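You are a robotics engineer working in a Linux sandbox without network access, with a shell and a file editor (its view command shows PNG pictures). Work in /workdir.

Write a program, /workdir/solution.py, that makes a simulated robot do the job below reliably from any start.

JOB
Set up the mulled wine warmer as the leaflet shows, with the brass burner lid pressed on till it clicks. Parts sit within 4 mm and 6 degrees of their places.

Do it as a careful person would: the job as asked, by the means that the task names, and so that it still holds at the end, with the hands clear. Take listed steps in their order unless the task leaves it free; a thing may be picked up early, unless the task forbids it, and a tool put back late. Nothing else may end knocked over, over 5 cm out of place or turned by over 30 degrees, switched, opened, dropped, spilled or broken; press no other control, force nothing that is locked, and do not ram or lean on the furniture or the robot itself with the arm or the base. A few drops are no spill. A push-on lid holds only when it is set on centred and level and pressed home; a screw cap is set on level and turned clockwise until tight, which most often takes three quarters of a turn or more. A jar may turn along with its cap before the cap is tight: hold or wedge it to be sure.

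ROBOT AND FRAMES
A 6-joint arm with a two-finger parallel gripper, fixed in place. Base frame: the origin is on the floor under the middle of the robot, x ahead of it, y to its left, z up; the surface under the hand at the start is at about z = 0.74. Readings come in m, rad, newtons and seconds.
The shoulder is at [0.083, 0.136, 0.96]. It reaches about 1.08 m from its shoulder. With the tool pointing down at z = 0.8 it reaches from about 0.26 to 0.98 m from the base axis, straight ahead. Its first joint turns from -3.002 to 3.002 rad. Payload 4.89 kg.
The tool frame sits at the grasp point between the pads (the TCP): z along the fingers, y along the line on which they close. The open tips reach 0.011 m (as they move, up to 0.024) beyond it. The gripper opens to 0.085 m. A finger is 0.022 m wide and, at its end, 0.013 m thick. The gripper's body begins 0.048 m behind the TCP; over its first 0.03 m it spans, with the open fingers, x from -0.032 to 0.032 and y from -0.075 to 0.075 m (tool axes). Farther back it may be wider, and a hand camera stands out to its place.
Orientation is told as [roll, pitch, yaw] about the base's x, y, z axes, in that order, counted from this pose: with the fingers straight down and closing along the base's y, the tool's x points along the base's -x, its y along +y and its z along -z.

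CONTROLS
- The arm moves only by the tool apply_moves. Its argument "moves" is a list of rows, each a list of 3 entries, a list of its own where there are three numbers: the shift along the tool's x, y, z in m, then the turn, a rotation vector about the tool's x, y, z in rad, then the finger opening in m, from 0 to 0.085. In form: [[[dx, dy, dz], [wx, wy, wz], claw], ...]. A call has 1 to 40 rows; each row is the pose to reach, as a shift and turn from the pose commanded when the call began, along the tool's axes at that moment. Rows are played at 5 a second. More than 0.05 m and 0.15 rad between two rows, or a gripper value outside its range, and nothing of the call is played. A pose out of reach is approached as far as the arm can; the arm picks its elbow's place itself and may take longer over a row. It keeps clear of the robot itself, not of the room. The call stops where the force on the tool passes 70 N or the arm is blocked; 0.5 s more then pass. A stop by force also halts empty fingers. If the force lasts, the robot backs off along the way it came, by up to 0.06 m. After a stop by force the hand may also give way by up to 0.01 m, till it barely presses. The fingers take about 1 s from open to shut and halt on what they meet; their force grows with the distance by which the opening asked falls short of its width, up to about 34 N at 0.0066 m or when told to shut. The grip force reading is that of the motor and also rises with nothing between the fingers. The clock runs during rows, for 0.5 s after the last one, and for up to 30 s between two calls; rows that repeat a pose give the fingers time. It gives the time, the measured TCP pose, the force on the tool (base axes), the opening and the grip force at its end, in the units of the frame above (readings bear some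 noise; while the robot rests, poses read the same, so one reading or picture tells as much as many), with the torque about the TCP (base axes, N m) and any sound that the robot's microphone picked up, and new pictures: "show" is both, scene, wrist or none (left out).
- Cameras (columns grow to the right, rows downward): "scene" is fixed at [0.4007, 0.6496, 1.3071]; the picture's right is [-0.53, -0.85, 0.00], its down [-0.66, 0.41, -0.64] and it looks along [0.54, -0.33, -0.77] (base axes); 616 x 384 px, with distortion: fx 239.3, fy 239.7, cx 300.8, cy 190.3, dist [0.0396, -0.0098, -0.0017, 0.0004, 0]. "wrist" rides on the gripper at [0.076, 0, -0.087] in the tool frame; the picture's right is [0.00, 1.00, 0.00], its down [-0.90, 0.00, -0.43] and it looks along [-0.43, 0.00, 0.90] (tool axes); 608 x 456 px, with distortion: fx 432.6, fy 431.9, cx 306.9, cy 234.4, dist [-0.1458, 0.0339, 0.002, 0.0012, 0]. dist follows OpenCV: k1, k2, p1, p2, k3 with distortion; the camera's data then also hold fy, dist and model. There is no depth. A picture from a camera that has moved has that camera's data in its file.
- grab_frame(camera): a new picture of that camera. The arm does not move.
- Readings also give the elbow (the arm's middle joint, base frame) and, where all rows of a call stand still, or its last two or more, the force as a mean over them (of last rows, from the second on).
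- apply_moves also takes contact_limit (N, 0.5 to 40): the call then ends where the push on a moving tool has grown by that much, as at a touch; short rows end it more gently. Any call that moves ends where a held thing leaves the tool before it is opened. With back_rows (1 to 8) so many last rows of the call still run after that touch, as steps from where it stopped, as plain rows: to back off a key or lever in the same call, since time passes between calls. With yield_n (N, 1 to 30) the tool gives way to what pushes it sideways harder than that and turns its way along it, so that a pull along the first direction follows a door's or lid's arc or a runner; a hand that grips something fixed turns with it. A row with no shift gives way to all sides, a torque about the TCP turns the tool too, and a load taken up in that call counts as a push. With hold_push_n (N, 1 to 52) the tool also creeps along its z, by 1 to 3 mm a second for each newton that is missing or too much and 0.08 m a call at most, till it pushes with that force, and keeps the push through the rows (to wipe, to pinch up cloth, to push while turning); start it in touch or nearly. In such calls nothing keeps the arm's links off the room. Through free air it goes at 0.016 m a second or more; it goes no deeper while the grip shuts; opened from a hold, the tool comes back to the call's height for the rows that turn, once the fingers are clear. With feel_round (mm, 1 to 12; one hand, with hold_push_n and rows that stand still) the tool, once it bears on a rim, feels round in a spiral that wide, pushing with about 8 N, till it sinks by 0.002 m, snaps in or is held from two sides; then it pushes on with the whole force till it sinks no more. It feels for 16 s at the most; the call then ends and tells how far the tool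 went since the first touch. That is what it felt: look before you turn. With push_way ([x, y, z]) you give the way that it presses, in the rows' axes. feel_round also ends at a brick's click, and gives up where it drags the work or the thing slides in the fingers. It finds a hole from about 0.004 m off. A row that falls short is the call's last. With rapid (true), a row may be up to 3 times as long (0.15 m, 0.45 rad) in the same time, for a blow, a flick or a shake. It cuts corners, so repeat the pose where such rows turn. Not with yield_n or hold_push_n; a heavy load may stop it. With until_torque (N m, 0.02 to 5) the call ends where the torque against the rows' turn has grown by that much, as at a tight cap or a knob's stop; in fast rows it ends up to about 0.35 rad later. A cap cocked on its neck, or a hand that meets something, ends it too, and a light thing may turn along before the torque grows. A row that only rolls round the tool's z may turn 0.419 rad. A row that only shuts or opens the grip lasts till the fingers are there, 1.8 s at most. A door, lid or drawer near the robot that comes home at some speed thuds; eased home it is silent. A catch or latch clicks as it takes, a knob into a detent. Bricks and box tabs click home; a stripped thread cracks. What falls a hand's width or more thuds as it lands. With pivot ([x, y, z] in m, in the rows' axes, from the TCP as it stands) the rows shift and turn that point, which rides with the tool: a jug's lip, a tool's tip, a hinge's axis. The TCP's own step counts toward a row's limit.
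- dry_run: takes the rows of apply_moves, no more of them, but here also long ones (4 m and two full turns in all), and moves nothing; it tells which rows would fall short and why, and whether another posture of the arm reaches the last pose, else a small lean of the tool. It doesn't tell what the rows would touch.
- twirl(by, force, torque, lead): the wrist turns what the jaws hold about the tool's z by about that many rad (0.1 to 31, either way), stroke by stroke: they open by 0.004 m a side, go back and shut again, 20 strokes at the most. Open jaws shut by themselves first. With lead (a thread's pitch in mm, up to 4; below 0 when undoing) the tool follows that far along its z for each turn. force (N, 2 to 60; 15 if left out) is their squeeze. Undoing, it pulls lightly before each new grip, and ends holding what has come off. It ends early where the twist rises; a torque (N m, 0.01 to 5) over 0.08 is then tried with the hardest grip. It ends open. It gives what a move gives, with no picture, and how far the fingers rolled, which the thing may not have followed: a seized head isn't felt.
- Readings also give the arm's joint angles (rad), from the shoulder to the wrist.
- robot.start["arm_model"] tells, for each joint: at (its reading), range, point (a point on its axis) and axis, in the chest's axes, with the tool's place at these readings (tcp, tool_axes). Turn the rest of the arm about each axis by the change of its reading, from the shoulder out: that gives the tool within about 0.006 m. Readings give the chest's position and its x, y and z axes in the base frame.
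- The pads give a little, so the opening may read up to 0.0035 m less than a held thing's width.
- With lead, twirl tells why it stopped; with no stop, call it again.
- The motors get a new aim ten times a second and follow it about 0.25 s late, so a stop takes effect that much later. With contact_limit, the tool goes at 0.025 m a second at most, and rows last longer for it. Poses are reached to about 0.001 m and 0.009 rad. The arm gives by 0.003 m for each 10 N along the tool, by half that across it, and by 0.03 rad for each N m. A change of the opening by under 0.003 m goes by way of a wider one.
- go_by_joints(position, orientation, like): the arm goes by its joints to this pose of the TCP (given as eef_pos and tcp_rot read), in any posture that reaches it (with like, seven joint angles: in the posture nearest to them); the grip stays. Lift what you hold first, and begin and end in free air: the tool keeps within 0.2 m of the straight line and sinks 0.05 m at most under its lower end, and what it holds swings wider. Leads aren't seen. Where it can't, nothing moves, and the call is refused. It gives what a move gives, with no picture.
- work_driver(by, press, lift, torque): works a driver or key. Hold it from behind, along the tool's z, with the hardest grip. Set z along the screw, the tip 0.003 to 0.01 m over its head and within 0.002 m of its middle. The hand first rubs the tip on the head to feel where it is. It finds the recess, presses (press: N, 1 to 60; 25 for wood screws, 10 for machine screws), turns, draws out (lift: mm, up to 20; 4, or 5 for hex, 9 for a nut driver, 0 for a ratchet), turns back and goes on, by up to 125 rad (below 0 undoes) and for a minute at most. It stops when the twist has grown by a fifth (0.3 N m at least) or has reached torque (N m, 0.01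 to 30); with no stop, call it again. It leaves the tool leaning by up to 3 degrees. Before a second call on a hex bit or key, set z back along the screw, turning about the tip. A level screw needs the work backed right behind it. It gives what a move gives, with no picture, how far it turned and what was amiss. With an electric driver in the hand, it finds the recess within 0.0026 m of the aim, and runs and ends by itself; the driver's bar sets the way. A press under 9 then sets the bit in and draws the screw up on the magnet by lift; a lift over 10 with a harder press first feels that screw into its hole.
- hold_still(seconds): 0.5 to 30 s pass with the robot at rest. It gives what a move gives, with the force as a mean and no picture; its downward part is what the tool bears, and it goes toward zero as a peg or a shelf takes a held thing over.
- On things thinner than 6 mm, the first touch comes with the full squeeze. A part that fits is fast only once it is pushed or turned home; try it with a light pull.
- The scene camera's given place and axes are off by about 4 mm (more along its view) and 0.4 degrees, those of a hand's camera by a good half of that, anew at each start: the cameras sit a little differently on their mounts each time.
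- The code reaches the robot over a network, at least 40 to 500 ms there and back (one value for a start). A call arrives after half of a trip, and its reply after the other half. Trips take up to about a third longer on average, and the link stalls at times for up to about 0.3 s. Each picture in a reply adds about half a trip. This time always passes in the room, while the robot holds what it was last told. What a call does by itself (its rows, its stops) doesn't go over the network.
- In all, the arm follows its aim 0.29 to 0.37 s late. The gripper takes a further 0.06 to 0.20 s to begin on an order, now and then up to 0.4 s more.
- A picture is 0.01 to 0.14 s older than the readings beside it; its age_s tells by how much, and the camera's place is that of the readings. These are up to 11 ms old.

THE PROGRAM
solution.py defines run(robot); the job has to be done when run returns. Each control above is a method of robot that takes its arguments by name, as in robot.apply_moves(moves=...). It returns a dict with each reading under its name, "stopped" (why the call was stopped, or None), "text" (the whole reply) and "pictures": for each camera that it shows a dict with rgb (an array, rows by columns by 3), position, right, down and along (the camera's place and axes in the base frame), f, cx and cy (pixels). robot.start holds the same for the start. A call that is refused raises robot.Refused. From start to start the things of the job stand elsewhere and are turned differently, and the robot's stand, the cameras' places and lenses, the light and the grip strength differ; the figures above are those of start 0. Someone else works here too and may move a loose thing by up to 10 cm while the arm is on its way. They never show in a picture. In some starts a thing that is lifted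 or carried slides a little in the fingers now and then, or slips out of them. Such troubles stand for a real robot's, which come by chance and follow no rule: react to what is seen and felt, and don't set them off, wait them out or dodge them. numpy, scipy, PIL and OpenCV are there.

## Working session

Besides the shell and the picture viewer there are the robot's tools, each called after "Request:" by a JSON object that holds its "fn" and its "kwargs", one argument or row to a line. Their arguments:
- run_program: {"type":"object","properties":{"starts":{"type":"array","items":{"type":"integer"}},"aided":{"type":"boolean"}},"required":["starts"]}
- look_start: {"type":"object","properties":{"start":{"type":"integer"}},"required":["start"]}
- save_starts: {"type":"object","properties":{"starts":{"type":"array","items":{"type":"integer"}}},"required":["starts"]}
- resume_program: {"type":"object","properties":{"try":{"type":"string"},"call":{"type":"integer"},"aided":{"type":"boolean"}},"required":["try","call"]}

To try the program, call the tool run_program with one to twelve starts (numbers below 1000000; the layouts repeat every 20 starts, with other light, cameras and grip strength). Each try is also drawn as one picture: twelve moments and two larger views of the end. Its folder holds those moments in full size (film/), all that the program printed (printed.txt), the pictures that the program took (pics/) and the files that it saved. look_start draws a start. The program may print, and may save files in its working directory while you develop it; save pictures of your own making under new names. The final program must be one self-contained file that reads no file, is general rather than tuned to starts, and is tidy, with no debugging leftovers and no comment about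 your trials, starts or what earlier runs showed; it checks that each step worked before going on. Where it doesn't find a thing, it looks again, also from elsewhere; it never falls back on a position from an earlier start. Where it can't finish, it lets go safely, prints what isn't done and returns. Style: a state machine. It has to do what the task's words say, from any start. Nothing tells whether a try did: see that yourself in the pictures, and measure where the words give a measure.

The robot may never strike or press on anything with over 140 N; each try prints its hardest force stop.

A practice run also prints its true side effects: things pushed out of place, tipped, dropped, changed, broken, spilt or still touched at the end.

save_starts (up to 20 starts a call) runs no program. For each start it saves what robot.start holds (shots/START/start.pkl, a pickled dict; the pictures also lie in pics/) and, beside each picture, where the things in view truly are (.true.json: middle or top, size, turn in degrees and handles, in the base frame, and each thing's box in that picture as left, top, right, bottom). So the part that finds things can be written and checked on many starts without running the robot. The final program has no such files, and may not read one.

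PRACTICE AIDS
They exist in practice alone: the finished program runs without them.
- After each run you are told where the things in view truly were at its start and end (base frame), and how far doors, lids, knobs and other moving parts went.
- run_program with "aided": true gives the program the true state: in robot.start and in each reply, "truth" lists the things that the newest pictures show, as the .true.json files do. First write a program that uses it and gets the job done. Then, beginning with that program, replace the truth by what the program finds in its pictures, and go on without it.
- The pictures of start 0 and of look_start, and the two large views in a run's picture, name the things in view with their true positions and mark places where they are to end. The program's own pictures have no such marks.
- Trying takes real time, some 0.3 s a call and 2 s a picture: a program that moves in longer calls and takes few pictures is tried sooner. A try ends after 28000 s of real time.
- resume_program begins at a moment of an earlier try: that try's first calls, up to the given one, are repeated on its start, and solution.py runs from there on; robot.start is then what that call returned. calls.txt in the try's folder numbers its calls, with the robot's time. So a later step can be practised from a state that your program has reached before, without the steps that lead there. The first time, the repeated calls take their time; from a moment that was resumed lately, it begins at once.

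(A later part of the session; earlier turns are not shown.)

```bash
cd /workdir && cat src/a_base.py src/b_arm.py src/c_shapes.py
```

```text
"""Sets up the mulled wine warmer in the order that its leaflet gives.

The fuel cup goes into the stand's ring, the burner lid is pressed onto the cup,
the kettle hangs in the forks, the spice basket goes into the kettle, the cradle
lies across the kettle and the sugar loaf stands in the cradle.

Things are found by fitting models of their shapes to the pictures. A state
machine (class Job) takes each part through look, grasp, carry, seat and check.
Lengths are in metres, angles in radians, poses are 4 x 4 matrices.
"""
from copy import copy
from dataclasses import dataclass, field
from itertools import islice, product

import cv2
import numpy as np
from scipy.ndimage import maximum_filter
from scipy.spatial.transform import Rotation

TABLE = 0.74
OPEN = 0.085
UP = np.array([0.0, 0.0, 1.0])
FINGERS_DOWN = np.diag([-1.0, 1.0, -1.0])


# ---------------------------------------------------------------- poses

def rigid(position=(0, 0, 0), rotation=None):
    pose = np.eye(4)
    pose[:3, 3] = position
    if rotation is not None:
        pose[:3, :3] = rotation
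    return pose


def turn(vector):
    return cv2.Rodrigues(np.array(vector, float))[0]


def rotvec(rotation):
    return Rotation.from_matrix(rotation).as_rotvec()


def level(position, yaw=0.0):
    return rigid(position, turn(yaw * UP))


def hand_at(position, yaw, lean=0.0):
    """The tool pointing down, its camera looking toward yaw; lean lifts the view."""
    return rigid(position, turn(yaw * UP) @ turn([0, -lean, 0]) @ FINGERS_DOWN)


def shifted(pose, by):
    return rigid(by) @ pose


def moved(pose, six):
    """A pose shifted along, and turned about, the base's axes."""
    return rigid(place(pose) + six[:3], turn(six[3:6]) @ pose[:3, :3])


def inverse(pose):
    return rigid(-pose[:3, :3].T @ pose[:3, 3], pose[:3, :3].T)


def apply(pose, points):
    return points @ pose[:3, :3].T + pose[:3, 3]


def place(pose):
    return pose[:3, 3].copy()


def yaw_of(pose):
    return np.arctan2(-pose[0, 1], pose[1, 1])


def tilt_of(pose):
    return np.arccos(np.clip(pose[2, 2], -1, 1))


def lean_of(hand):
    return np.pi - tilt_of(hand)


def wrap(angle, period=2 * np.pi):
    return (angle + period / 2) % period - period / 2


def bearing(point):
    return np.arctan2(point[1], point[0])


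def heading(yaw):
    return np.array([np.cos(yaw), np.sin(yaw), 0.0])


def apart(a, b):
    """Distance between points, seen from above."""
    return np.linalg.norm(np.subtract(a, b)[..., :2], axis=-1)


# ---------------------------------------------------------------- the arm

ARM_AXIS = np.array([0.06, 0.0, 0.96])      # the first joint's axis, at the shoulder's height
ARM_LENGTH = 0.817                          # upper arm and forearm together
ROLL = 2.7                                  # how far the wrist is rolled at most, either way


def arm_bearing(point):
    """Direction of the arm's plane with the wrist at a point: the wrist is offset from it."""
    return bearing(point - ARM_AXIS) - np.arcsin(0.134 / max(apart(point, ARM_AXIS), 0.2))


def wrist_joints(pose):
    """The middles of the wrist's three housings, from the hand to the forearm."""
    last = place(pose) - 0.242 * pose[:3, 2]
    left = heading(arm_bearing(last) + np.pi / 2)
    back = np.cross(left, pose[:3, 2])
    middle = last + 0.1 * back / np.linalg.norm(back)
    return last, middle, middle - 0.127 * left


def wrist_roll(pose):
    last, middle, _ = wrist_joints(pose)
    return bearing((middle - last) @ pose[:3, :3])


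def stretch(pose):
    """How far the arm is stretched out; 1 with the elbow straight."""
    return np.linalg.norm(wrist_joints(pose)[2] - ARM_AXIS) / ARM_LENGTH


def cramp(pose):
    """How much too near to the robot the hand or the wrist is."""
    return max(0.0, 0.24 - apart(place(pose), ARM_AXIS),
               0.225 + 0.06 * lean_of(pose) - apart(wrist_joints(pose)[1], ARM_AXIS))


def reachable(pose):
    return (stretch(pose) < 0.985 and not cramp(pose) and abs(wrist_roll(pose)) < ROLL
            and min(joint[2] for joint in wrist_joints(pose)) > TABLE + 0.09)


def within_reach(pose):
    """The pose, rolled back and moved toward or away from the robot if the arm needs that."""
    outward = heading(bearing(place(pose) - ARM_AXIS))
    for _ in range(5):
        shift = cramp(pose) - max(0.0, stretch(pose) - 0.985) * ARM_LENGTH
        if not shift:
            break
        pose = shifted(pose, shift * outward)
    roll = wrist_roll(pose)
    return pose @ level(0 * UP, roll - np.clip(roll, -ROLL - 0.15, ROLL + 0.15))


def path(start, goal, step=0.035, swing=0.13):
    """Poses along a straight line; the wrist rolls the way that stays inside its range."""
    yaws = [arm_bearing(place(pose)) + wrist_roll(pose) for pose in (start, goal)]
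    leans = [turn(-yaw * UP) @ pose[:3, :3] for yaw, pose in zip(yaws, (start, goal))]
    lean = rotvec(leans[1] @ leans[0].T)
    shift, spin = place(goal) - place(start), yaws[1] - yaws[0]
    count = max(1, int(np.ceil(max(np.linalg.norm(shift) / step,
                                   np.hypot(spin, np.linalg.norm(lean)) / swing))))
    return [rigid(place(start) + t * shift, turn((yaws[0] + t * spin) * UP) @ turn(t * lean) @ leans[0])
            for t in np.arange(1, count + 1) / count]


def through(start, corners, *steps):
    """Poses along straight lines from one corner to the next."""
    poses = [start]
    for corner in corners:
        if np.abs(corner - poses[-1]).max() > 1e-4:
            poses += path(poses[-1], corner, *steps)
    return poses[1:] or poses


class Arm:
    """Moves the tool to poses in the base frame and keeps track of the commanded pose."""

    ROWS = 40

    def __init__(self, robot):
        self.robot = robot
        self.reading = robot.start
        self.aim = self.pose
        self.claw = OPEN
        self.heard = ""

    @property
    def pose(self):
        rotation = Rotation.from_euler("xyz", self.reading["tcp_rot"]).as_matrix()
        return rigid(self.reading["eef_pos"], rotation @ FINGERS_DOWN)

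    @property
    def opening(self):
        return self.reading["opening"]

    @property
    def holds(self):
        return self.opening > 0.002 and self.reading["grip_force"] > 1.0

    def rows(self, poses):
        steps = [inverse(self.aim) @ pose for pose in poses]
        return [[place(s).tolist(), rotvec(s[:3, :3]).tolist(), float(self.claw)] for s in steps]

    def play(self, poses, **options):
        """Plays the poses; tells whether the tool got to the last one without a stop."""
        for first in range(0, len(poses), self.ROWS):
            chunk = poses[first:first + self.ROWS]
            self.reading = self.robot.apply_moves(moves=self.rows(chunk), **options)
            self.heard += str(self.reading.get("heard", ""))
            self.aim = chunk[-1]
            if self.reading["stopped"] or np.linalg.norm(place(self.aim) - place(self.pose)) > 0.015:
                self.aim = self.pose
                return False
        return True

    def move(self, goal, step=0.035, **options):
        poses = path(self.aim, goal, step)
        return self.play(poses + poses[-1:], **options)

    def land(self, goal, **options):
        """Moves to a pose and corrects what the readings show to be left over."""
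        done = self.move(goal, **options)
        for _ in range(4):
            shift, spin = place(goal) - place(self.pose), rotvec(goal[:3, :3] @ self.pose[:3, :3].T)
            if not done or (np.abs(shift).max() < 0.0005 and np.abs(spin).max() < 0.005):
                break
            done = self.move(moved(self.aim, 0.8 * np.concatenate([shift, spin])))
        return done

    def lift(self, height, step=0.02, **options):
        return self.move(shifted(self.aim, height * UP), step, **options)

    def grip(self, claw):
        self.claw = claw
        return self.play([self.aim] * 2)

    def unload(self):
        """Eases off a downward push."""
        for _ in range(6):
            push = self.reading["ft_force"][2]
            if push > 2.5:
                self.lift(0.00025 * push + 0.0005, 0.004)
            self.aim = self.pose

    def take_posture(self, base, shoulder, elbow):
        """Goes to these angles of the first three joints, with the fingers down."""
        like, model = [base, shoulder, 0.0, elbow, shoulder + elbow, np.pi / 2, 0.0], self.robot.start["arm_model"]
        pose = rigid(self.reading["chest position"], np.transpose(self.reading["chest axes"]))
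        for point, axis, angle in zip(model["point"], model["axis"], np.subtract(like, model["at"])):
            pose = pose @ rigid(point, turn(angle * np.array(axis))) @ inverse(rigid(point))
        self.reading = self.robot.go_by_joints(position=apply(pose, np.array(model["tcp"])).tolist(),
                                               orientation=[0.0, 0.0, wrap(base)], like=like)
        self.aim = self.pose

    def unfold(self):
        """Swings an arm that is bent over backward up, over and round to face its work."""
        base, shoulder = self.reading["joint angles"][:2]
        if shoulder < -0.8:
            facing = float(np.clip(arm_bearing(place(self.pose)), -1.1, 1.1))
            self.take_posture(base, -1.3, 1.1)
            for angle in np.linspace(base, facing, 3):
                self.take_posture(float(angle), -0.1, 1.1)
            self.take_posture(facing, -0.1, 1.55)

# ---------------------------------------------------------------- shapes
# A shape's frame is at the middle of its underside, z up, x along its length.

def circle(radius, z, count=40):
    angles = np.arange(count) * 2 * np.pi / count
    return np.column_stack([radius * np.cos(angles), radius * np.sin(angles), np.full(count, z)])


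def lathe(*profile):
    """A convex round body from (radius, z) pairs."""
    return np.vstack([circle(radius, z, 48) for radius, z in profile])


def box(xs, ys, zs):
    return np.array([[x, y, z] for x in xs for y in ys for z in zs], float)


def both_ends(points):
    return [points, points * [-1, -1, 1]]


def facing(direction, cone):
    """Says from where a mark can be seen: within this many degrees of a direction."""
    return np.cos(np.radians(cone)) * direction / np.linalg.norm(direction, axis=-1, keepdims=True)


ABOVE, BELOW, ANYWHERE = facing(UP, 75), facing(-UP, 75), 0 * UP
OUTSIDE = facing(circle(1.0, 0.0, 600), 70)     # for each point of a rim on an outer wall


def edge(points, tangents, contrast, seen_from):
    """An edge has a row for each point: place, tangent, from where it is seen, contrast."""
    return np.column_stack([*np.broadcast_arrays(points, tangents, seen_from), np.full(len(points), contrast)])


def rim(radius, z, seen_from=ABOVE, contrast=0):
    points = circle(radius, z, 600)
    return edge(points, np.cross(UP, points) / radius, contrast, seen_from)


def ridge(start, end, contrast=0, seen_from=ABOVE):
    start, end = np.array(start, float), np.array(end, float)
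    points = start + np.outer((np.arange(60) + 0.5) / 60, end - start)
    return edge(points, (end - start) / np.linalg.norm(end - start), contrast, seen_from)


@dataclass(eq=False)
class Shape:
    pieces: list                                    # convex bodies, as their corners
    edges: list = field(default_factory=list)       # edges that show inside the outline
    paint: list = field(default_factory=list)       # (colour, points that have it, from where)
    period: float = 0.0                             # turn after which it looks the same; 0: round
    core: "Shape" = None                            # what looks the same at any turn
    core_offset: float = 0.006                      # how far the core may be found from the middle
    contrast: int = 0                               # -1: darker than what is around it
    fine: list = field(default_factory=list)        # edges that only a close view shows
    walls: list = None                              # the convex bodies of a thing that is hollow
    tipped: tuple = ()                              # tilts at which it may come to rest after a fall

    @property
    def corners(self):
        return np.vstack(self.pieces)

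    def resting(self, tilt, z=TABLE):
        """Its pose over the origin, tipped by an angle and lying on a level plane."""
        pose = rigid(rotation=turn([0, tilt, 0]))
        corners = apply(pose, self.corners)
        return shifted(pose, [-corners[:, 0].mean(), 0.0, z - corners[:, 2].min()])


def make_stand():
    plate = np.vstack([circle(radius, z, 24) + [x, y, 0] for radius, z in ((0.0198, 0), (0.0198, 0.009), (0.019, 0.01))
                       for x in (-0.08, 0.08) for y in (-0.04, 0.04)])
    pieces, thickness = [plate], (0.0793, 0.0847)
    for outline in ([(0.0258, 0.01), (0.0136, 0.0495)], [(0.0136, 0.0495), (0.0136, 0.1257)],
                    [(0.0136, 0.1257), (0.0207, 0.1423), (0.0207, 0.15)]):
        pieces += both_ends(np.vstack([box(thickness, (-y, y), [z]) for y, z in outline]))
    prong = [(0.0133, 0.15), (0.0207, 0.15), (0.0207, 0.17), (0.017, 0.17), (0.0133, 0.162)]
    for side in (-1, 1):
        pieces += both_ends(np.vstack([box(thickness, [side * y], [z]) for y, z in prong]))
    dark = ("dark", np.vstack([circle(0.05, 0.01, 12), circle(0.036, 0.01, 8)]), ANYWHERE)
    core = Shape([], paint=[dark, ("light", circle(0.125, 0.0, 16), ANYWHERE)])
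    return Shape(pieces, paint=[dark], period=np.pi, core=core, core_offset=0.04, contrast=-1)


def make_kettle():
    body = lathe((0.055, 0.0), (0.059, 0.004), (0.06, 0.08))
    arm = box((0.059, 0.088), (-0.012, 0.012), (0.077, 0.08))
    block = np.vstack([box((0.0874, 0.1197), (-0.0114, 0.0114), (0.074, 0.0868)),
                       box((0.0897, 0.1174), (-0.0136, 0.0136), (0.074, 0.0868)),
                       box((0.0897, 0.1174), (-0.0114, 0.0114), (0.0717, 0.089))])
    lip = rim(0.058, 0.08)
    sides = [ridge((end * 0.061, y, 0.08), (end * 0.083, y, 0.08)) for end in (-1, 1) for y in (-0.012, 0.012)]
    wall = circle(0.059, 0.08, 24)
    handles = both_ends(np.vstack([box((0.066, 0.074), (-0.005, 0.005), [0.08]),
                                   box((0.097, 0.11), (-0.005, 0.005), [0.089])]))
    ends = [*both_ends(arm), *both_ends(block)]
    staves = [np.vstack([circle(radius, z, 20)[[k - 1, k]] for radius in (0.058, 0.0605) for z in (0.0, 0.08)])
              for k in range(20)]
    return Shape([body, *ends], [lip, rim(0.06, 0.08), *sides], [("warm", np.vstack([wall, *handles]), ANYWHERE)], np.pi,
                 Shape([body], [lip], [("copper", wall, ANYWHERE)]), 0.009,
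                 walls=[lathe((0.058, 0.0), (0.058, 0.004)), *staves, *ends])


def make_cradle():
    ring = lathe((0.0269, 0.0), (0.0276, 0.0173))
    strip = box((-0.0853, 0.0853), (-0.0117, 0.0117), (0.0, 0.0033))
    rims = [rim(0.0275, 0.017), rim(0.0238, 0.016)]
    steel = ("plain", circle(0.014, 0.003, 8), ANYWHERE)
    slots = [ridge((x + side * 0.0014, -0.013, 0.0037), (x + side * 0.0014, 0.013, 0.0037), side)
             for x in (-0.012, 0.0, 0.012) for side in (-1, 1)]
    return Shape([ring, strip], rims + slots, [steel], np.pi, Shape([ring], rims, [steel]), tipped=(np.pi,))


def on_leaflet(points):
    """Points given across and up the leaflet's face, which leans back."""
    across, up = np.array(points, float).T
    return np.column_stack([across - 0.134, up * 0.5, up * 0.866])


def make_leaflet():
    """Its frame is on its lower edge, under the dark picture "from above"."""
    board = on_leaflet([(x, y) for x in (-0.21, 0.21) for y in (0.0, 0.305)])
    foot = box((-0.344, 0.076), (0.0, 0.193), [0.0])
    frame = [ridge(*on_leaflet(ends), 0, ANYWHERE) for ends in (
        [(0.09, 0.02), (0.178, 0.02)], [(0.09, 0.079), (0.178, 0.079)],
        [(0.084, 0.024), (0.084, 0.04)], [(0.184, 0.024), (0.184, 0.04)])]
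    ink = on_leaflet([(x, y) for x in (0.092, 0.176) for y in (0.028, 0.036, 0.064, 0.072)]
                     + [(-0.016, 0.028), (0.016, 0.025), (-0.154, 0.209), (-0.122, 0.2)])
    paper = on_leaflet([(x, y) for x in (-0.18, -0.09, -0.05, 0.05) for y in (0.025, 0.05, 0.07)])
    pot = on_leaflet([(-0.006, 0.047), (0.006, 0.047), (-0.137, 0.137)])
    core = Shape([], paint=[("dark", circle(0.042, 0.043, 16), ANYWHERE), ("light", circle(0.075, 0.043, 12), ANYWHERE)])
    paint = [("dark", ink, ANYWHERE), ("light", paper, ANYWHERE), ("copper", pot, ANYWHERE)]
    return Shape([np.vstack([board, foot])], frame, paint, 2 * np.pi, core, 0.04)


def make_cup():
    edges = [rim(0.024, 0.0344), rim(0.0208, 0.0344), rim(0.0225, 0.0, BELOW)]
    bead = [rim(0.0242, 0.0272, OUTSIDE, -1), rim(0.0242, 0.0292, OUTSIDE, 1)]
    paint = [("blue", circle(0.012, 0.032, 8), ABOVE), ("plain", circle(0.012, 0.0, 8), BELOW)]
    return Shape([lathe((0.0225, 0.0), (0.0242, 0.0015), (0.0242, 0.0344))], edges, paint,
                 fine=bead, tipped=(np.pi / 2, np.pi))


def make_lid():
    return Shape([lathe((0.0274, 0.0), (0.0274, 0.0104)), lathe((0.016, 0.01), (0.016, 0.022))],
                 [rim(0.0107, 0.0224), rim(0.0245, 0.0, BELOW)],
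                 [("brass", circle(0.022, 0.01, 12), ANYWHERE)], tipped=(np.pi,))


def make_basket():
    pieces = [lathe((0.019, 0.0), (0.0197, 0.004), (0.0197, 0.05)), lathe((0.02, 0.05), (0.02, 0.0583))]
    edges = [rim(0.0168, 0.0583), rim(0.019, 0.0, BELOW)]
    band = [rim(0.02, 0.0583, OUTSIDE), rim(0.02, 0.0488, OUTSIDE, -1), rim(0.02, 0.0507, OUTSIDE, 1)]
    paint = [("copper", circle(0.011, 0.055, 10), ABOVE), ("plain", circle(0.0205, 0.058, 12), ANYWHERE),
             ("plain", circle(0.011, 0.0, 10), BELOW),
             ("pierced", box([-0.018], (-0.006, 0.006), (0.015, 0.025, 0.035)), facing(heading(np.pi), 45))]
    return Shape(pieces, edges, paint, fine=band, tipped=(np.pi / 2, np.pi))


def make_loaf():
    return Shape([lathe((0.021, 0.0), (0.0228, 0.002), (0.0202, 0.05), (0.013, 0.092), (0.0046, 0.102))], [],
                 [("smooth", np.outer((0.01, 0.03, 0.05, 0.07, 0.085), UP), ANYWHERE)], tipped=(1.63,))


SHAPES = {"stand": make_stand(), "leaflet": make_leaflet(), "kettle": make_kettle(), "cup": make_cup(),
          "lid": make_lid(), "basket": make_basket(), "cradle": make_cradle(), "loaf": make_loaf()}


def finger_pieces(opening):
    """The two fingers with their links, in the tool's frame."""
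    half = opening / 2
    tip = 0.024 - 0.013 * (opening / OPEN) ** 2.3
    pad = box((-0.0115, 0.0115), (half, half + 0.014), (tip - 0.04, tip))
    link = box((-0.02, 0.02), (half, half + 0.036), (tip - 0.06, tip - 0.036))
    return both_ends(pad) + both_ends(link)
```

```bash
cd /workdir && cat src/d_vision.py src/e_finder.py
```

```text
# ---------------------------------------------------------------- pictures

def ramp(value, low, high):
    return np.clip((value - low) / (high - low), 0, 1).astype(np.float32)


def nudge(six):
    return rigid(six[:3], turn(six[3:6]))


class View:
    """A picture with its camera. mount is how far the camera sits from its stated place."""

    DIRECTIONS = 12

    def __init__(self, picture, mount=None, hand=None, opening=OPEN):
        axes = np.column_stack([picture["right"], picture["down"], picture["along"]])
        self.stated = rigid(picture["position"], Rotation.from_matrix(axes).as_matrix())
        self.mount = np.zeros(6) if mount is None else mount
        self.hand = hand
        self.focal = np.array([picture["f"], picture.get("fy", picture["f"])])
        self.centre = np.array([picture["cx"], picture["cy"]])
        self.dist = np.array(picture.get("dist", np.zeros(5)), float)
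        self.rgb = np.asarray(picture["rgb"])[:, :, :3]
        self.size = np.array(self.rgb.shape[1::-1])
        self.blocked = self.mask([] if hand is None else [apply(hand, piece) for piece in finger_pieces(opening)])
        smooth = cv2.GaussianBlur(self.rgb.astype(np.float32), (0, 0), 0.8)
        self.slope = np.stack([cv2.Sobel(smooth, cv2.CV_32F, 1 - k, k, ksize=3) / 8 for k in (0, 1)])
        self.steepness = np.sqrt((self.slope ** 2).sum((0, 3)))
        self.noise = max(0.5, np.median(self.steepness[(self.blocked == 0) & (self.rgb.min(2) < 250)]))
        self.maps = {}

    @property
    def pose(self):
        return self.stated @ nudge(self.mount)

    def from_hand(self):
        """The same picture with the tool's frame in place of the base's."""
        view = copy(self)
        view.stated, view.hand = inverse(self.hand) @ self.stated, np.eye(4)
        return view

    def flat(self, points, pose=None):
        """Undistorted picture coordinates of points, and their depth."""
        local = apply(inverse(self.pose if pose is None else pose), points)
        return local[..., :2] / np.maximum(local[..., 2:], 0.005), local[..., 2]

    def project(self, points, pose=None):
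        flat, _ = self.flat(points, pose)
        x, y = flat[..., 0], flat[..., 1]
        k1, k2, p1, p2, k3 = self.dist
        r = np.minimum(x * x + y * y, 3.0)
        gain = 1 + r * (k1 + r * (k2 + r * k3))
        return self.centre + self.focal * np.stack([x * gain + 2 * p1 * x * y + p2 * (r + 2 * x * x),
                                                    y * gain + 2 * p2 * x * y + p1 * (r + 2 * y * y)], -1)

    def on_plane(self, pixels, z):
        """Where the pixels' rays meet a level plane; far off where they don't."""
        matrix = np.array([[self.focal[0], 0, self.centre[0]], [0, self.focal[1], self.centre[1]], [0, 0, 1]])
        flat = cv2.undistortPoints(pixels.reshape(-1, 1, 2).astype(float), matrix, self.dist)[:, 0]
        rays = np.column_stack([flat, np.ones(len(flat))]) @ self.pose[:3, :3].T
        return place(self.pose) + rays * (z - self.pose[2, 3]) / np.minimum(rays[:, 2:], -0.01)

    def mask(self, pieces):
        mask = np.zeros(self.rgb.shape[:2], np.uint8)
        for piece in pieces:
            if self.flat(piece)[1].max() > 0.02:
                pixels = np.clip(self.project(piece), -3000, 3000).round().astype(np.int32)
                cv2.fillConvexPoly(mask, cv2.convexHull(pixels), 1)
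        return cv2.dilate(mask, np.ones((7, 7), np.uint8))

    def past(self, pieces):
        """The same picture less what these bodies hide."""
        view = copy(self)
        view.blocked = self.blocked | self.mask(pieces)
        return view

    def index(self, pixels):
        """Rows and columns of pixels, and which of them can be seen."""
        whole = np.clip(pixels, 0, self.size - 1).round().astype(int)
        inside = ((pixels > 2) & (pixels < self.size - 3)).all(-1)
        return whole[..., 1], whole[..., 0], inside & (self.blocked[whole[..., 1], whole[..., 0]] == 0)

    def colour(self, name):
        """For each pixel, from 0 to 1, how much it has this colour."""
        if name not in self.maps:
            rgb = cv2.GaussianBlur(self.rgb.astype(np.float32), (0, 0), 0.7)
            grey = rgb.mean(2)
            white = np.median(rgb[grey >= np.percentile(grey, 55)], axis=0)
            hue, saturation, value = cv2.split(cv2.cvtColor(rgb / white, cv2.COLOR_RGB2HSV))
            tinted = ramp(saturation, 0.22, 0.4) * ramp(value, 0.08, 0.16)
            light = ramp(value, 0.42, 0.58)
            edges = cv2.GaussianBlur(self.steepness, (0, 0), 1.5)
            self.maps.update(
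                dark=(1 - light) * (1 - tinted * ramp(saturation, 0.4, 0.6)),
                light=light * (1 - tinted),
                plain=1 - ramp(saturation, 0.35, 0.55),
                smooth=ramp(value, 0.5, 0.7) * (1 - tinted) * (1 - ramp(edges - self.noise, 6, 14)),
                pierced=ramp(edges - self.noise, 1, 5) * (1 - tinted),
                blue=ramp(saturation, 0.1, 0.25) * ramp(abs(hue - 205), 35, 20) * ramp(value, 0.2, 0.35),
                warm=ramp(saturation, 0.15, 0.35) * ramp(abs(hue - 33), 35, 27),
                brass=tinted * ramp(abs(hue - 46), 16, 10),
                copper=tinted * ramp(abs(wrap(hue - 20, 360)), 22, 15))
        return self.maps[name]

    def edge_maps(self, slack):
        """For each direction and pixel, from 0 to 1: is an edge that faces this way near?"""
        if slack not in self.maps:
            gx, gy = self.slope
            xx, yy, xy = (gx * gx).sum(2), (gy * gy).sum(2), (gx * gy).sum(2)
            steep, facing = np.sqrt(xx + yy), 0.5 * np.arctan2(2 * xy, xx - yy)
            steep = np.maximum(steep - 0.7 * cv2.GaussianBlur(steep, (0, 0), 3) - self.noise, 0)
            strength = steep / (steep + 1.5 * self.noise + 0.5)
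            disc = cv2.getStructuringElement(cv2.MORPH_ELLIPSE, (2 * slack + 1,) * 2)
            maps = np.stack([
                cv2.dilate(strength * np.maximum(np.cos(2 * (facing - k * np.pi / self.DIRECTIONS)), 0) ** 2, disc)
                for k in range(self.DIRECTIONS)])
            self.maps[slack] = maps - 0.5 * np.roll(maps, self.DIRECTIONS // 2, axis=0)
        return self.maps[slack]

    def nearest_edges(self, pixels, normals, reach, contrast):
        """How far along each normal the likeliest edge lies, and whether there is one."""
        steps = np.arange(-reach - 0.5, reach + 0.75, 0.5)
        along = (pixels[:, None] + normals[:, None] * steps[:, None]).astype(np.float32)
        slope = np.stack([cv2.remap(part, along, None, cv2.INTER_CUBIC, borderMode=cv2.BORDER_REPLICATE)
                          for part in self.slope], -1)
        across = np.einsum("nsck,nk->nsc", slope, normals)
        steep = np.linalg.norm(across, axis=2)
        askew = np.linalg.norm(np.einsum("nsck,nk->nsc", slope, normals[:, ::-1] * [1, -1]), axis=2)
        middle = steep[:, 1:-1]
        peak = (middle >= steep[:, 2:]) & (middle > steep[:, :-2]) & (middle > 2.2 * self.noise)
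        peak &= (askew[:, 1:-1] < 0.6 * middle) & (contrast[:, None] * across.sum(2)[:, 1:-1] <= 0)
        merit = peak * np.sqrt(middle) * np.exp(-0.5 * (steps[1:-1] / (0.6 * reach)) ** 2)
        best, each = merit.argmax(1) + 1, np.arange(len(pixels))
        before, at, after = (steep[each, best + k] for k in (-1, 0, 1))
        offset = steps[best] + 0.25 * (before - after) / np.minimum(before - 2 * at + after, -1e-6)
        return offset, merit.max(1) > 0


def pixel_size(view, point):
    return np.linalg.norm(point - place(view.pose)) / view.focal[0]


def is_close(view, pose):
    return bool(pixel_size(view, place(pose)) < 0.00043)


def in_sight(view, pose, points, seen_from):
    """Which marks on a shape face the camera."""
    to_camera = apply(inverse(pose), place(view.pose)) - points
    return (seen_from * (to_camera / np.linalg.norm(to_camera, axis=-1, keepdims=True) - seen_from)).sum(-1) >= 0


def paint_in_sight(view, shape, pose):
    return [(name, apply(pose, points)) for name, points, seen_from in shape.paint
            if in_sight(view, pose, points.mean(0), seen_from)]


def trace(view, shape, pose, spacing=4.0):
    """The shape's outline and inner edges as this view has them.

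    Gives points in the shape's frame, their pixels, their normals in the picture
    (outward on the outline) and the contrast to be expected at each.
    """
    hulls = []
    for piece in shape.pieces:
        flat = view.flat(apply(pose, piece))[0] * view.focal
        order = cv2.convexHull(flat.astype(np.float32), returnPoints=False)[:, 0]
        if len(order) > 2:
            hulls.append((piece[order], flat[order]))
    runs = []
    for corners, flat in hulls:
        sides = np.roll(corners, -1, 0) - corners
        lengths = np.linalg.norm(np.roll(flat, -1, 0) - flat, axis=1)
        ends = np.cumsum(lengths)
        marks = np.arange(spacing / 2, ends[-1], max(spacing, ends[-1] / 400))
        side = np.searchsorted(ends, marks)
        points = corners[side] + sides[side] * (1 - (ends[side] - marks) / lengths[side])[:, None]
        seen = view.flat(apply(pose, points))[0] * view.focal
        free = np.ones(len(points), bool)
        for _, other in hulls:
            if other is not flat:
                way = np.roll(other, -1, 0) - other
                way /= np.linalg.norm(way, axis=1, keepdims=True) + 1e-9
                to = seen[:, None] - other
                free &= (way[:, 0] * to[..., 1] - way[:, 1] * to[..., 0]).min(1) < -0.7
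        tangents = sides[side] / np.linalg.norm(sides[side], axis=1, keepdims=True)
        runs.append(edge(points, tangents, shape.contrast, ANYWHERE)[free])
    for line in shape.edges + shape.fine * is_close(view, pose):
        pitch = np.linalg.norm(np.diff(view.flat(apply(pose, line[:, :3]))[0] * view.focal, axis=0), axis=1).mean()
        line = line[::max(1, round(spacing / max(pitch, 0.01)))]
        runs.append(line[in_sight(view, pose, line[:, :3], line[:, 6:9])])
    runs = np.vstack(runs + [np.zeros((0, 10))])
    pixels = view.project(apply(pose, runs[:, :3]))
    way = view.project(apply(pose, runs[:, :3] + 1e-4 * runs[:, 3:6])) - pixels
    normals = way[:, ::-1] * [1, -1] / (np.linalg.norm(way, axis=1, keepdims=True) + 1e-12)
    return runs[:, :3], pixels, normals, runs[:, 9]


def seen_mean(values, seen):
    """Mean over the last axis of what can be seen; less where under 70 % can."""
    return (values * seen).sum(-1) / np.maximum(seen.sum(-1), 0.7 * seen.shape[-1])


def paint_scores(view, shape, pose, shifts):
    scores, paint = np.ones(len(shifts)), paint_in_sight(view, shape, pose)
    for name, points in paint:
        rows, columns, seen = view.index(view.project(points + shifts[:, None]))
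        scores *= np.maximum(seen_mean(view.colour(name)[rows, columns], seen), 0.02) ** (1 / len(paint))
    return scores


def scan(view, shape, pose, shifts, slack, most=70):
    """How well edges and colours agree with the shape at each shift from a pose."""
    paint = paint_scores(view, shape, pose, shifts)
    likely = paint > 0.25
    if not likely.any():
        return 0 * paint
    points, _, normals, _ = trace(view, shape, pose)
    if not len(points):
        return paint
    keep = np.linspace(0, len(points) - 1, min(most, len(points))).astype(int)
    facing = np.round(np.arctan2(normals[keep, 1], normals[keep, 0]) / np.pi * View.DIRECTIONS).astype(int)
    rows, columns, seen = view.index(view.project(apply(pose, points[keep]) + shifts[likely, None]))
    scores = np.zeros(len(shifts))
    scores[likely] = seen_mean(view.edge_maps(slack)[facing % View.DIRECTIONS, rows, columns], seen)
    return scores * (0.3 + 0.7 * paint)


def grid(reach, step):
    ticks = np.arange(-round(reach / step), round(reach / step) + 1) * step
    return box(ticks, ticks, [0.0])


def search_near(view, shape, pose, reach, swing=np.pi):
    """The best pose within a reach and a turn about the vertical from a given one."""
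    pixel = pixel_size(view, place(pose))
    step = max(2.5 * pixel, reach / 9)
    slack = int(np.clip(round(0.6 * step / pixel), 1, 6))
    shifts, yaws = grid(reach, step), [0.0]
    if shape.period:
        swing = min(swing, shape.period / 2)
        yaw_step = np.clip(1.6 * step / np.abs(shape.corners[:, 0]).max(), 0.03, 0.15)
        yaws = np.arange(-swing, swing + 1e-6, yaw_step)
    best = (-1.0, pose)
    for yaw in yaws:
        turned = rigid(place(pose), turn(yaw * UP) @ pose[:3, :3])
        scores = scan(view, shape, turned, shifts, slack)
        if scores.max() > best[0]:
            best = (scores.max(), shifted(turned, shifts[scores.argmax()]))
    return best[1]


def candidates(view, shape, rests, allowed, count):
    """The likeliest poses in the whole picture for a shape in one of these poses, shifted about."""
    core, tile = shape.core or shape, 24
    stride = 5 if view.pose[2, 3] - rests[0][2, 3] < 0.42 and view.hand is not None else 3
    columns, rows = np.meshgrid(*[np.arange(0, size, stride) for size in view.size])
    places = view.on_plane(np.stack([columns, rows], -1), rests[0][2, 3]).reshape(*rows.shape, 3)
    usable = allowed(places) & (np.linalg.norm(places - place(view.pose), axis=2) < 1.6)
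    shifts, scores = places * [1, 1, 0], np.zeros((*rows.shape, len(rests)))
    for top in range(0, rows.shape[0], tile):
        for left in range(0, rows.shape[1], tile):
            part = np.s_[top:top + tile, left:left + tile]
            spots = shifts[part][usable[part]]
            if len(spots):
                middle = spots.mean(0)
                scores[part][usable[part]] = np.transpose(
                    [scan(view, core, shifted(rest, middle), spots - middle, (stride + 1) // 2, 50) for rest in rests])
    found, best = [], scores.max(2)
    peaks = (best == maximum_filter(best, 5)) & (best > 0.1)
    for score, spot, number in sorted(zip(best[peaks], shifts[peaks], scores[peaks].argmax(1)), key=lambda peak: -peak[0]):
        pose = shifted(rests[number], spot)
        if all(apart(place(pose), place(other)) > max(0.02, shape.core_offset) for _, other in found):
            found.append((score, pose))
            if len(found) == count:
                break
    return found


ON_TABLE = (0.02, 0.02, 1e-5, 1e-5, 1e-5, 0.3)
PERCHED = (0.02, 0.02, 0.01, 0.2, 0.2, 0.3)
MOUNT_SPREAD = np.array([0.002, 0.002, 0.004, 0.005, 0.005, 0.005])


def fit(items, spread=ON_TABLE, reaches=(5, 3, 2, 2), mount=None):
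    """Refines the poses of (shape, pose, views) items on the edges in their views.

    spread is how far each pose may be off (shift, turn). With mount, the place of
    the camera that took the views is refined too.
    """
    spreads = np.concatenate([spread] * len(items) + [MOUNT_SPREAD] * (mount is not None))
    values = np.zeros(len(spreads))
    if mount is not None:
        values[-6:] = mount

    def misses(values, matches):
        result = []
        for number, view, points, targets, normals in matches:
            camera = view.pose if mount is None else view.stated @ nudge(values[-6:])
            pose = moved(items[number][1], values[6 * number:])
            result.append(((view.project(apply(pose, points), camera) - targets) * normals).sum(1))
        return np.concatenate(result)

    for reach in reaches:
        matches = []
        for number, (shape, pose, views) in enumerate(items):
            for view in views:
                points, pixels, normals, contrast = trace(view, shape, moved(pose, values[6 * number:]))
                seen = np.flatnonzero(view.index(pixels)[2])
                if len(seen):
                    offset, found = view.nearest_edges(pixels[seen], normals[seen], reach, contrast[seen])
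                    seen, offset = seen[found], offset[found, None]
                    matches.append((number, view, points[seen], pixels[seen] + offset * normals[seen], normals[seen]))
        if not matches:
            break
        miss = misses(values, matches)
        slopes = np.column_stack([(misses(values + 1e-5 * unit, matches) - miss) / 1e-5 * size
                                  for unit, size in zip(np.eye(len(values)), spreads)])
        change = np.zeros(len(values))
        for width in reach * np.array([1.0, 0.5, 0.3, 0.25, 0.25]):
            weights = 0.5 / (1 + ((miss + slopes @ change) / width) ** 2)
            change = -np.linalg.solve(slopes.T @ (slopes * weights[:, None]) + np.eye(len(values)),
                                      slopes.T @ (weights * miss) + values / spreads)
        values += change * spreads
        if mount is not None:
            mount[:] = values[-6:]
    return [moved(pose, values[6 * number:]) for number, (_, pose, _) in enumerate(items)]


def agreement(view, shape, pose, colours=False):
    """The share of the shape's edges that the view bears out, and from 0 to 1 whether enough of them are in sight.

    With colours, the share is less for wrong ones; close up, glare makes them useless.
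    """
    _, pixels, normals, contrast = trace(view, shape, pose)
    seen = view.index(pixels)[2]
    if seen.sum() < 12:
        return 0.0, 0.0
    slack = 1.4 if is_close(view, pose) else 1.0
    offset, found = view.nearest_edges(pixels[seen], normals[seen], round(2 * slack), contrast[seen])
    edges = (found * ramp(abs(offset), 1.6 * slack, 0.7 * slack)).mean()
    for name, points in paint_in_sight(view, shape, pose) if colours and not is_close(view, pose) else []:
        rows, columns, shown = view.index(view.project(points))
        edges *= ramp(view.colour(name)[rows, columns][shown].mean(), 0.0, 0.6) if shown.any() else 0.8
    return edges, max(ramp(seen.mean(), 0.2, 0.7), ramp(seen.sum(), 40, 130))

# ---------------------------------------------------------------- finding things

@dataclass
class Sighting:
    pose: np.ndarray
    score: float = 0.0


def settle(shape, pose, views, spread=ON_TABLE, reaches=(5, 3, 2, 2), colours=False):
    """Fits a shape from a guess and scores it on the two views that show it best."""
    pose, = fit([(shape, pose, views)], spread, reaches)
    rated = [agreement(view, shape, pose, colours) for view in views]
    scores = sorted((score * enough for score, enough in rated if enough), reverse=True)
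    return Sighting(pose, float(np.mean(scores[:2])) if scores else 0.0)


def travelled(name, before, after):
    """How far a thing has gone between two poses, at its foot or at its ends."""
    shape = SHAPES[name]
    spin = abs(wrap(yaw_of(after) - yaw_of(before), shape.period)) if shape.period else 0.0
    axis = np.outer([0.0, shape.corners[:, 2].max()], UP)
    return max(*np.linalg.norm(apply(after, axis) - apply(before, axis), axis=1), 0.1 * spin)


def is_tipped(pose):
    return pose[2, 2] < 0.8


def is_lying(pose):
    return abs(pose[2, 2]) < 0.8


def on_table(shape, pose):
    return any(np.abs(shape.resting(tilt)[2, 2:] - pose[2, 2:]).max() < 2e-4 for tilt in (0.0, *shape.tipped))


def freedom(shape, pose):
    """How a thing that was seen in this pose may be off it."""
    return ON_TABLE if on_table(shape, pose) else PERCHED


def best_of(sightings, enough):
    """The first sighting that is good enough, else the best one."""
    best = None
    for sighting in sightings:
        if best is None or sighting.score > best.score:
            best = sighting
        if best.score >= enough:
            break
    return best


def sightings_in(views, shape, allowed, tilt=0.0, z=TABLE, spread=ON_TABLE, toward=None):
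    """Fits a shape that rests on a level plane at the likely places in these views, the likeliest first."""
    rest = shape.resting(tilt, z) if tilt else level(z * UP)
    rests = [level(0 * UP, yaw) @ rest for yaw in np.radians(np.arange(0, 360, 15 if is_lying(rest) else 360))]
    guesses = [(rank, -score, view, pose) for view in views
               for rank, (score, pose) in enumerate(candidates(view, shape, rests, allowed, 4))]
    for _, _, view, pose in sorted(guesses, key=lambda guess: guess[:2]):
        if is_lying(pose):
            middle = rigid(apply(pose, shape.corners).mean(0))
            poses = [middle @ level(0 * UP, yaw) @ inverse(middle) @ pose for yaw in (0.0, np.pi)]
        elif toward is None:
            poses = [search_near(view, shape, pose, shape.core_offset)]
        else:
            pose = level(place(pose), bearing(place(pose) - toward) - np.pi / 2)
            poses = [search_near(view, shape, pose, shape.core_offset, 1.4)]
        first = best_of((settle(shape, pose, [view], spread, colours=True) for pose in poses), 1.0)
        if first.score > 0.3 and allowed(place(first.pose)):
            yield settle(shape, first.pose, views, spread, (4, 2, 2), colours=True)


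def sightings_near(view, shape, pose, spread):
    """Fits a shape where it was last, then in wider and wider circles round that place."""
    yield settle(shape, pose, [view], spread)
    yield settle(shape, search_near(view, shape, pose, 0.02, 0.3), [view], spread, colours=True)
    tilt = min((0.0, *shape.tipped), key=lambda tilt: abs(tilt - tilt_of(pose)))
    z = TABLE if on_table(shape, pose) else apply(pose, shape.corners)[:, 2].min()
    yield from sightings_in([view], shape, lambda spots: apart(spots, place(pose)) < 0.16, tilt, z, spread)
```

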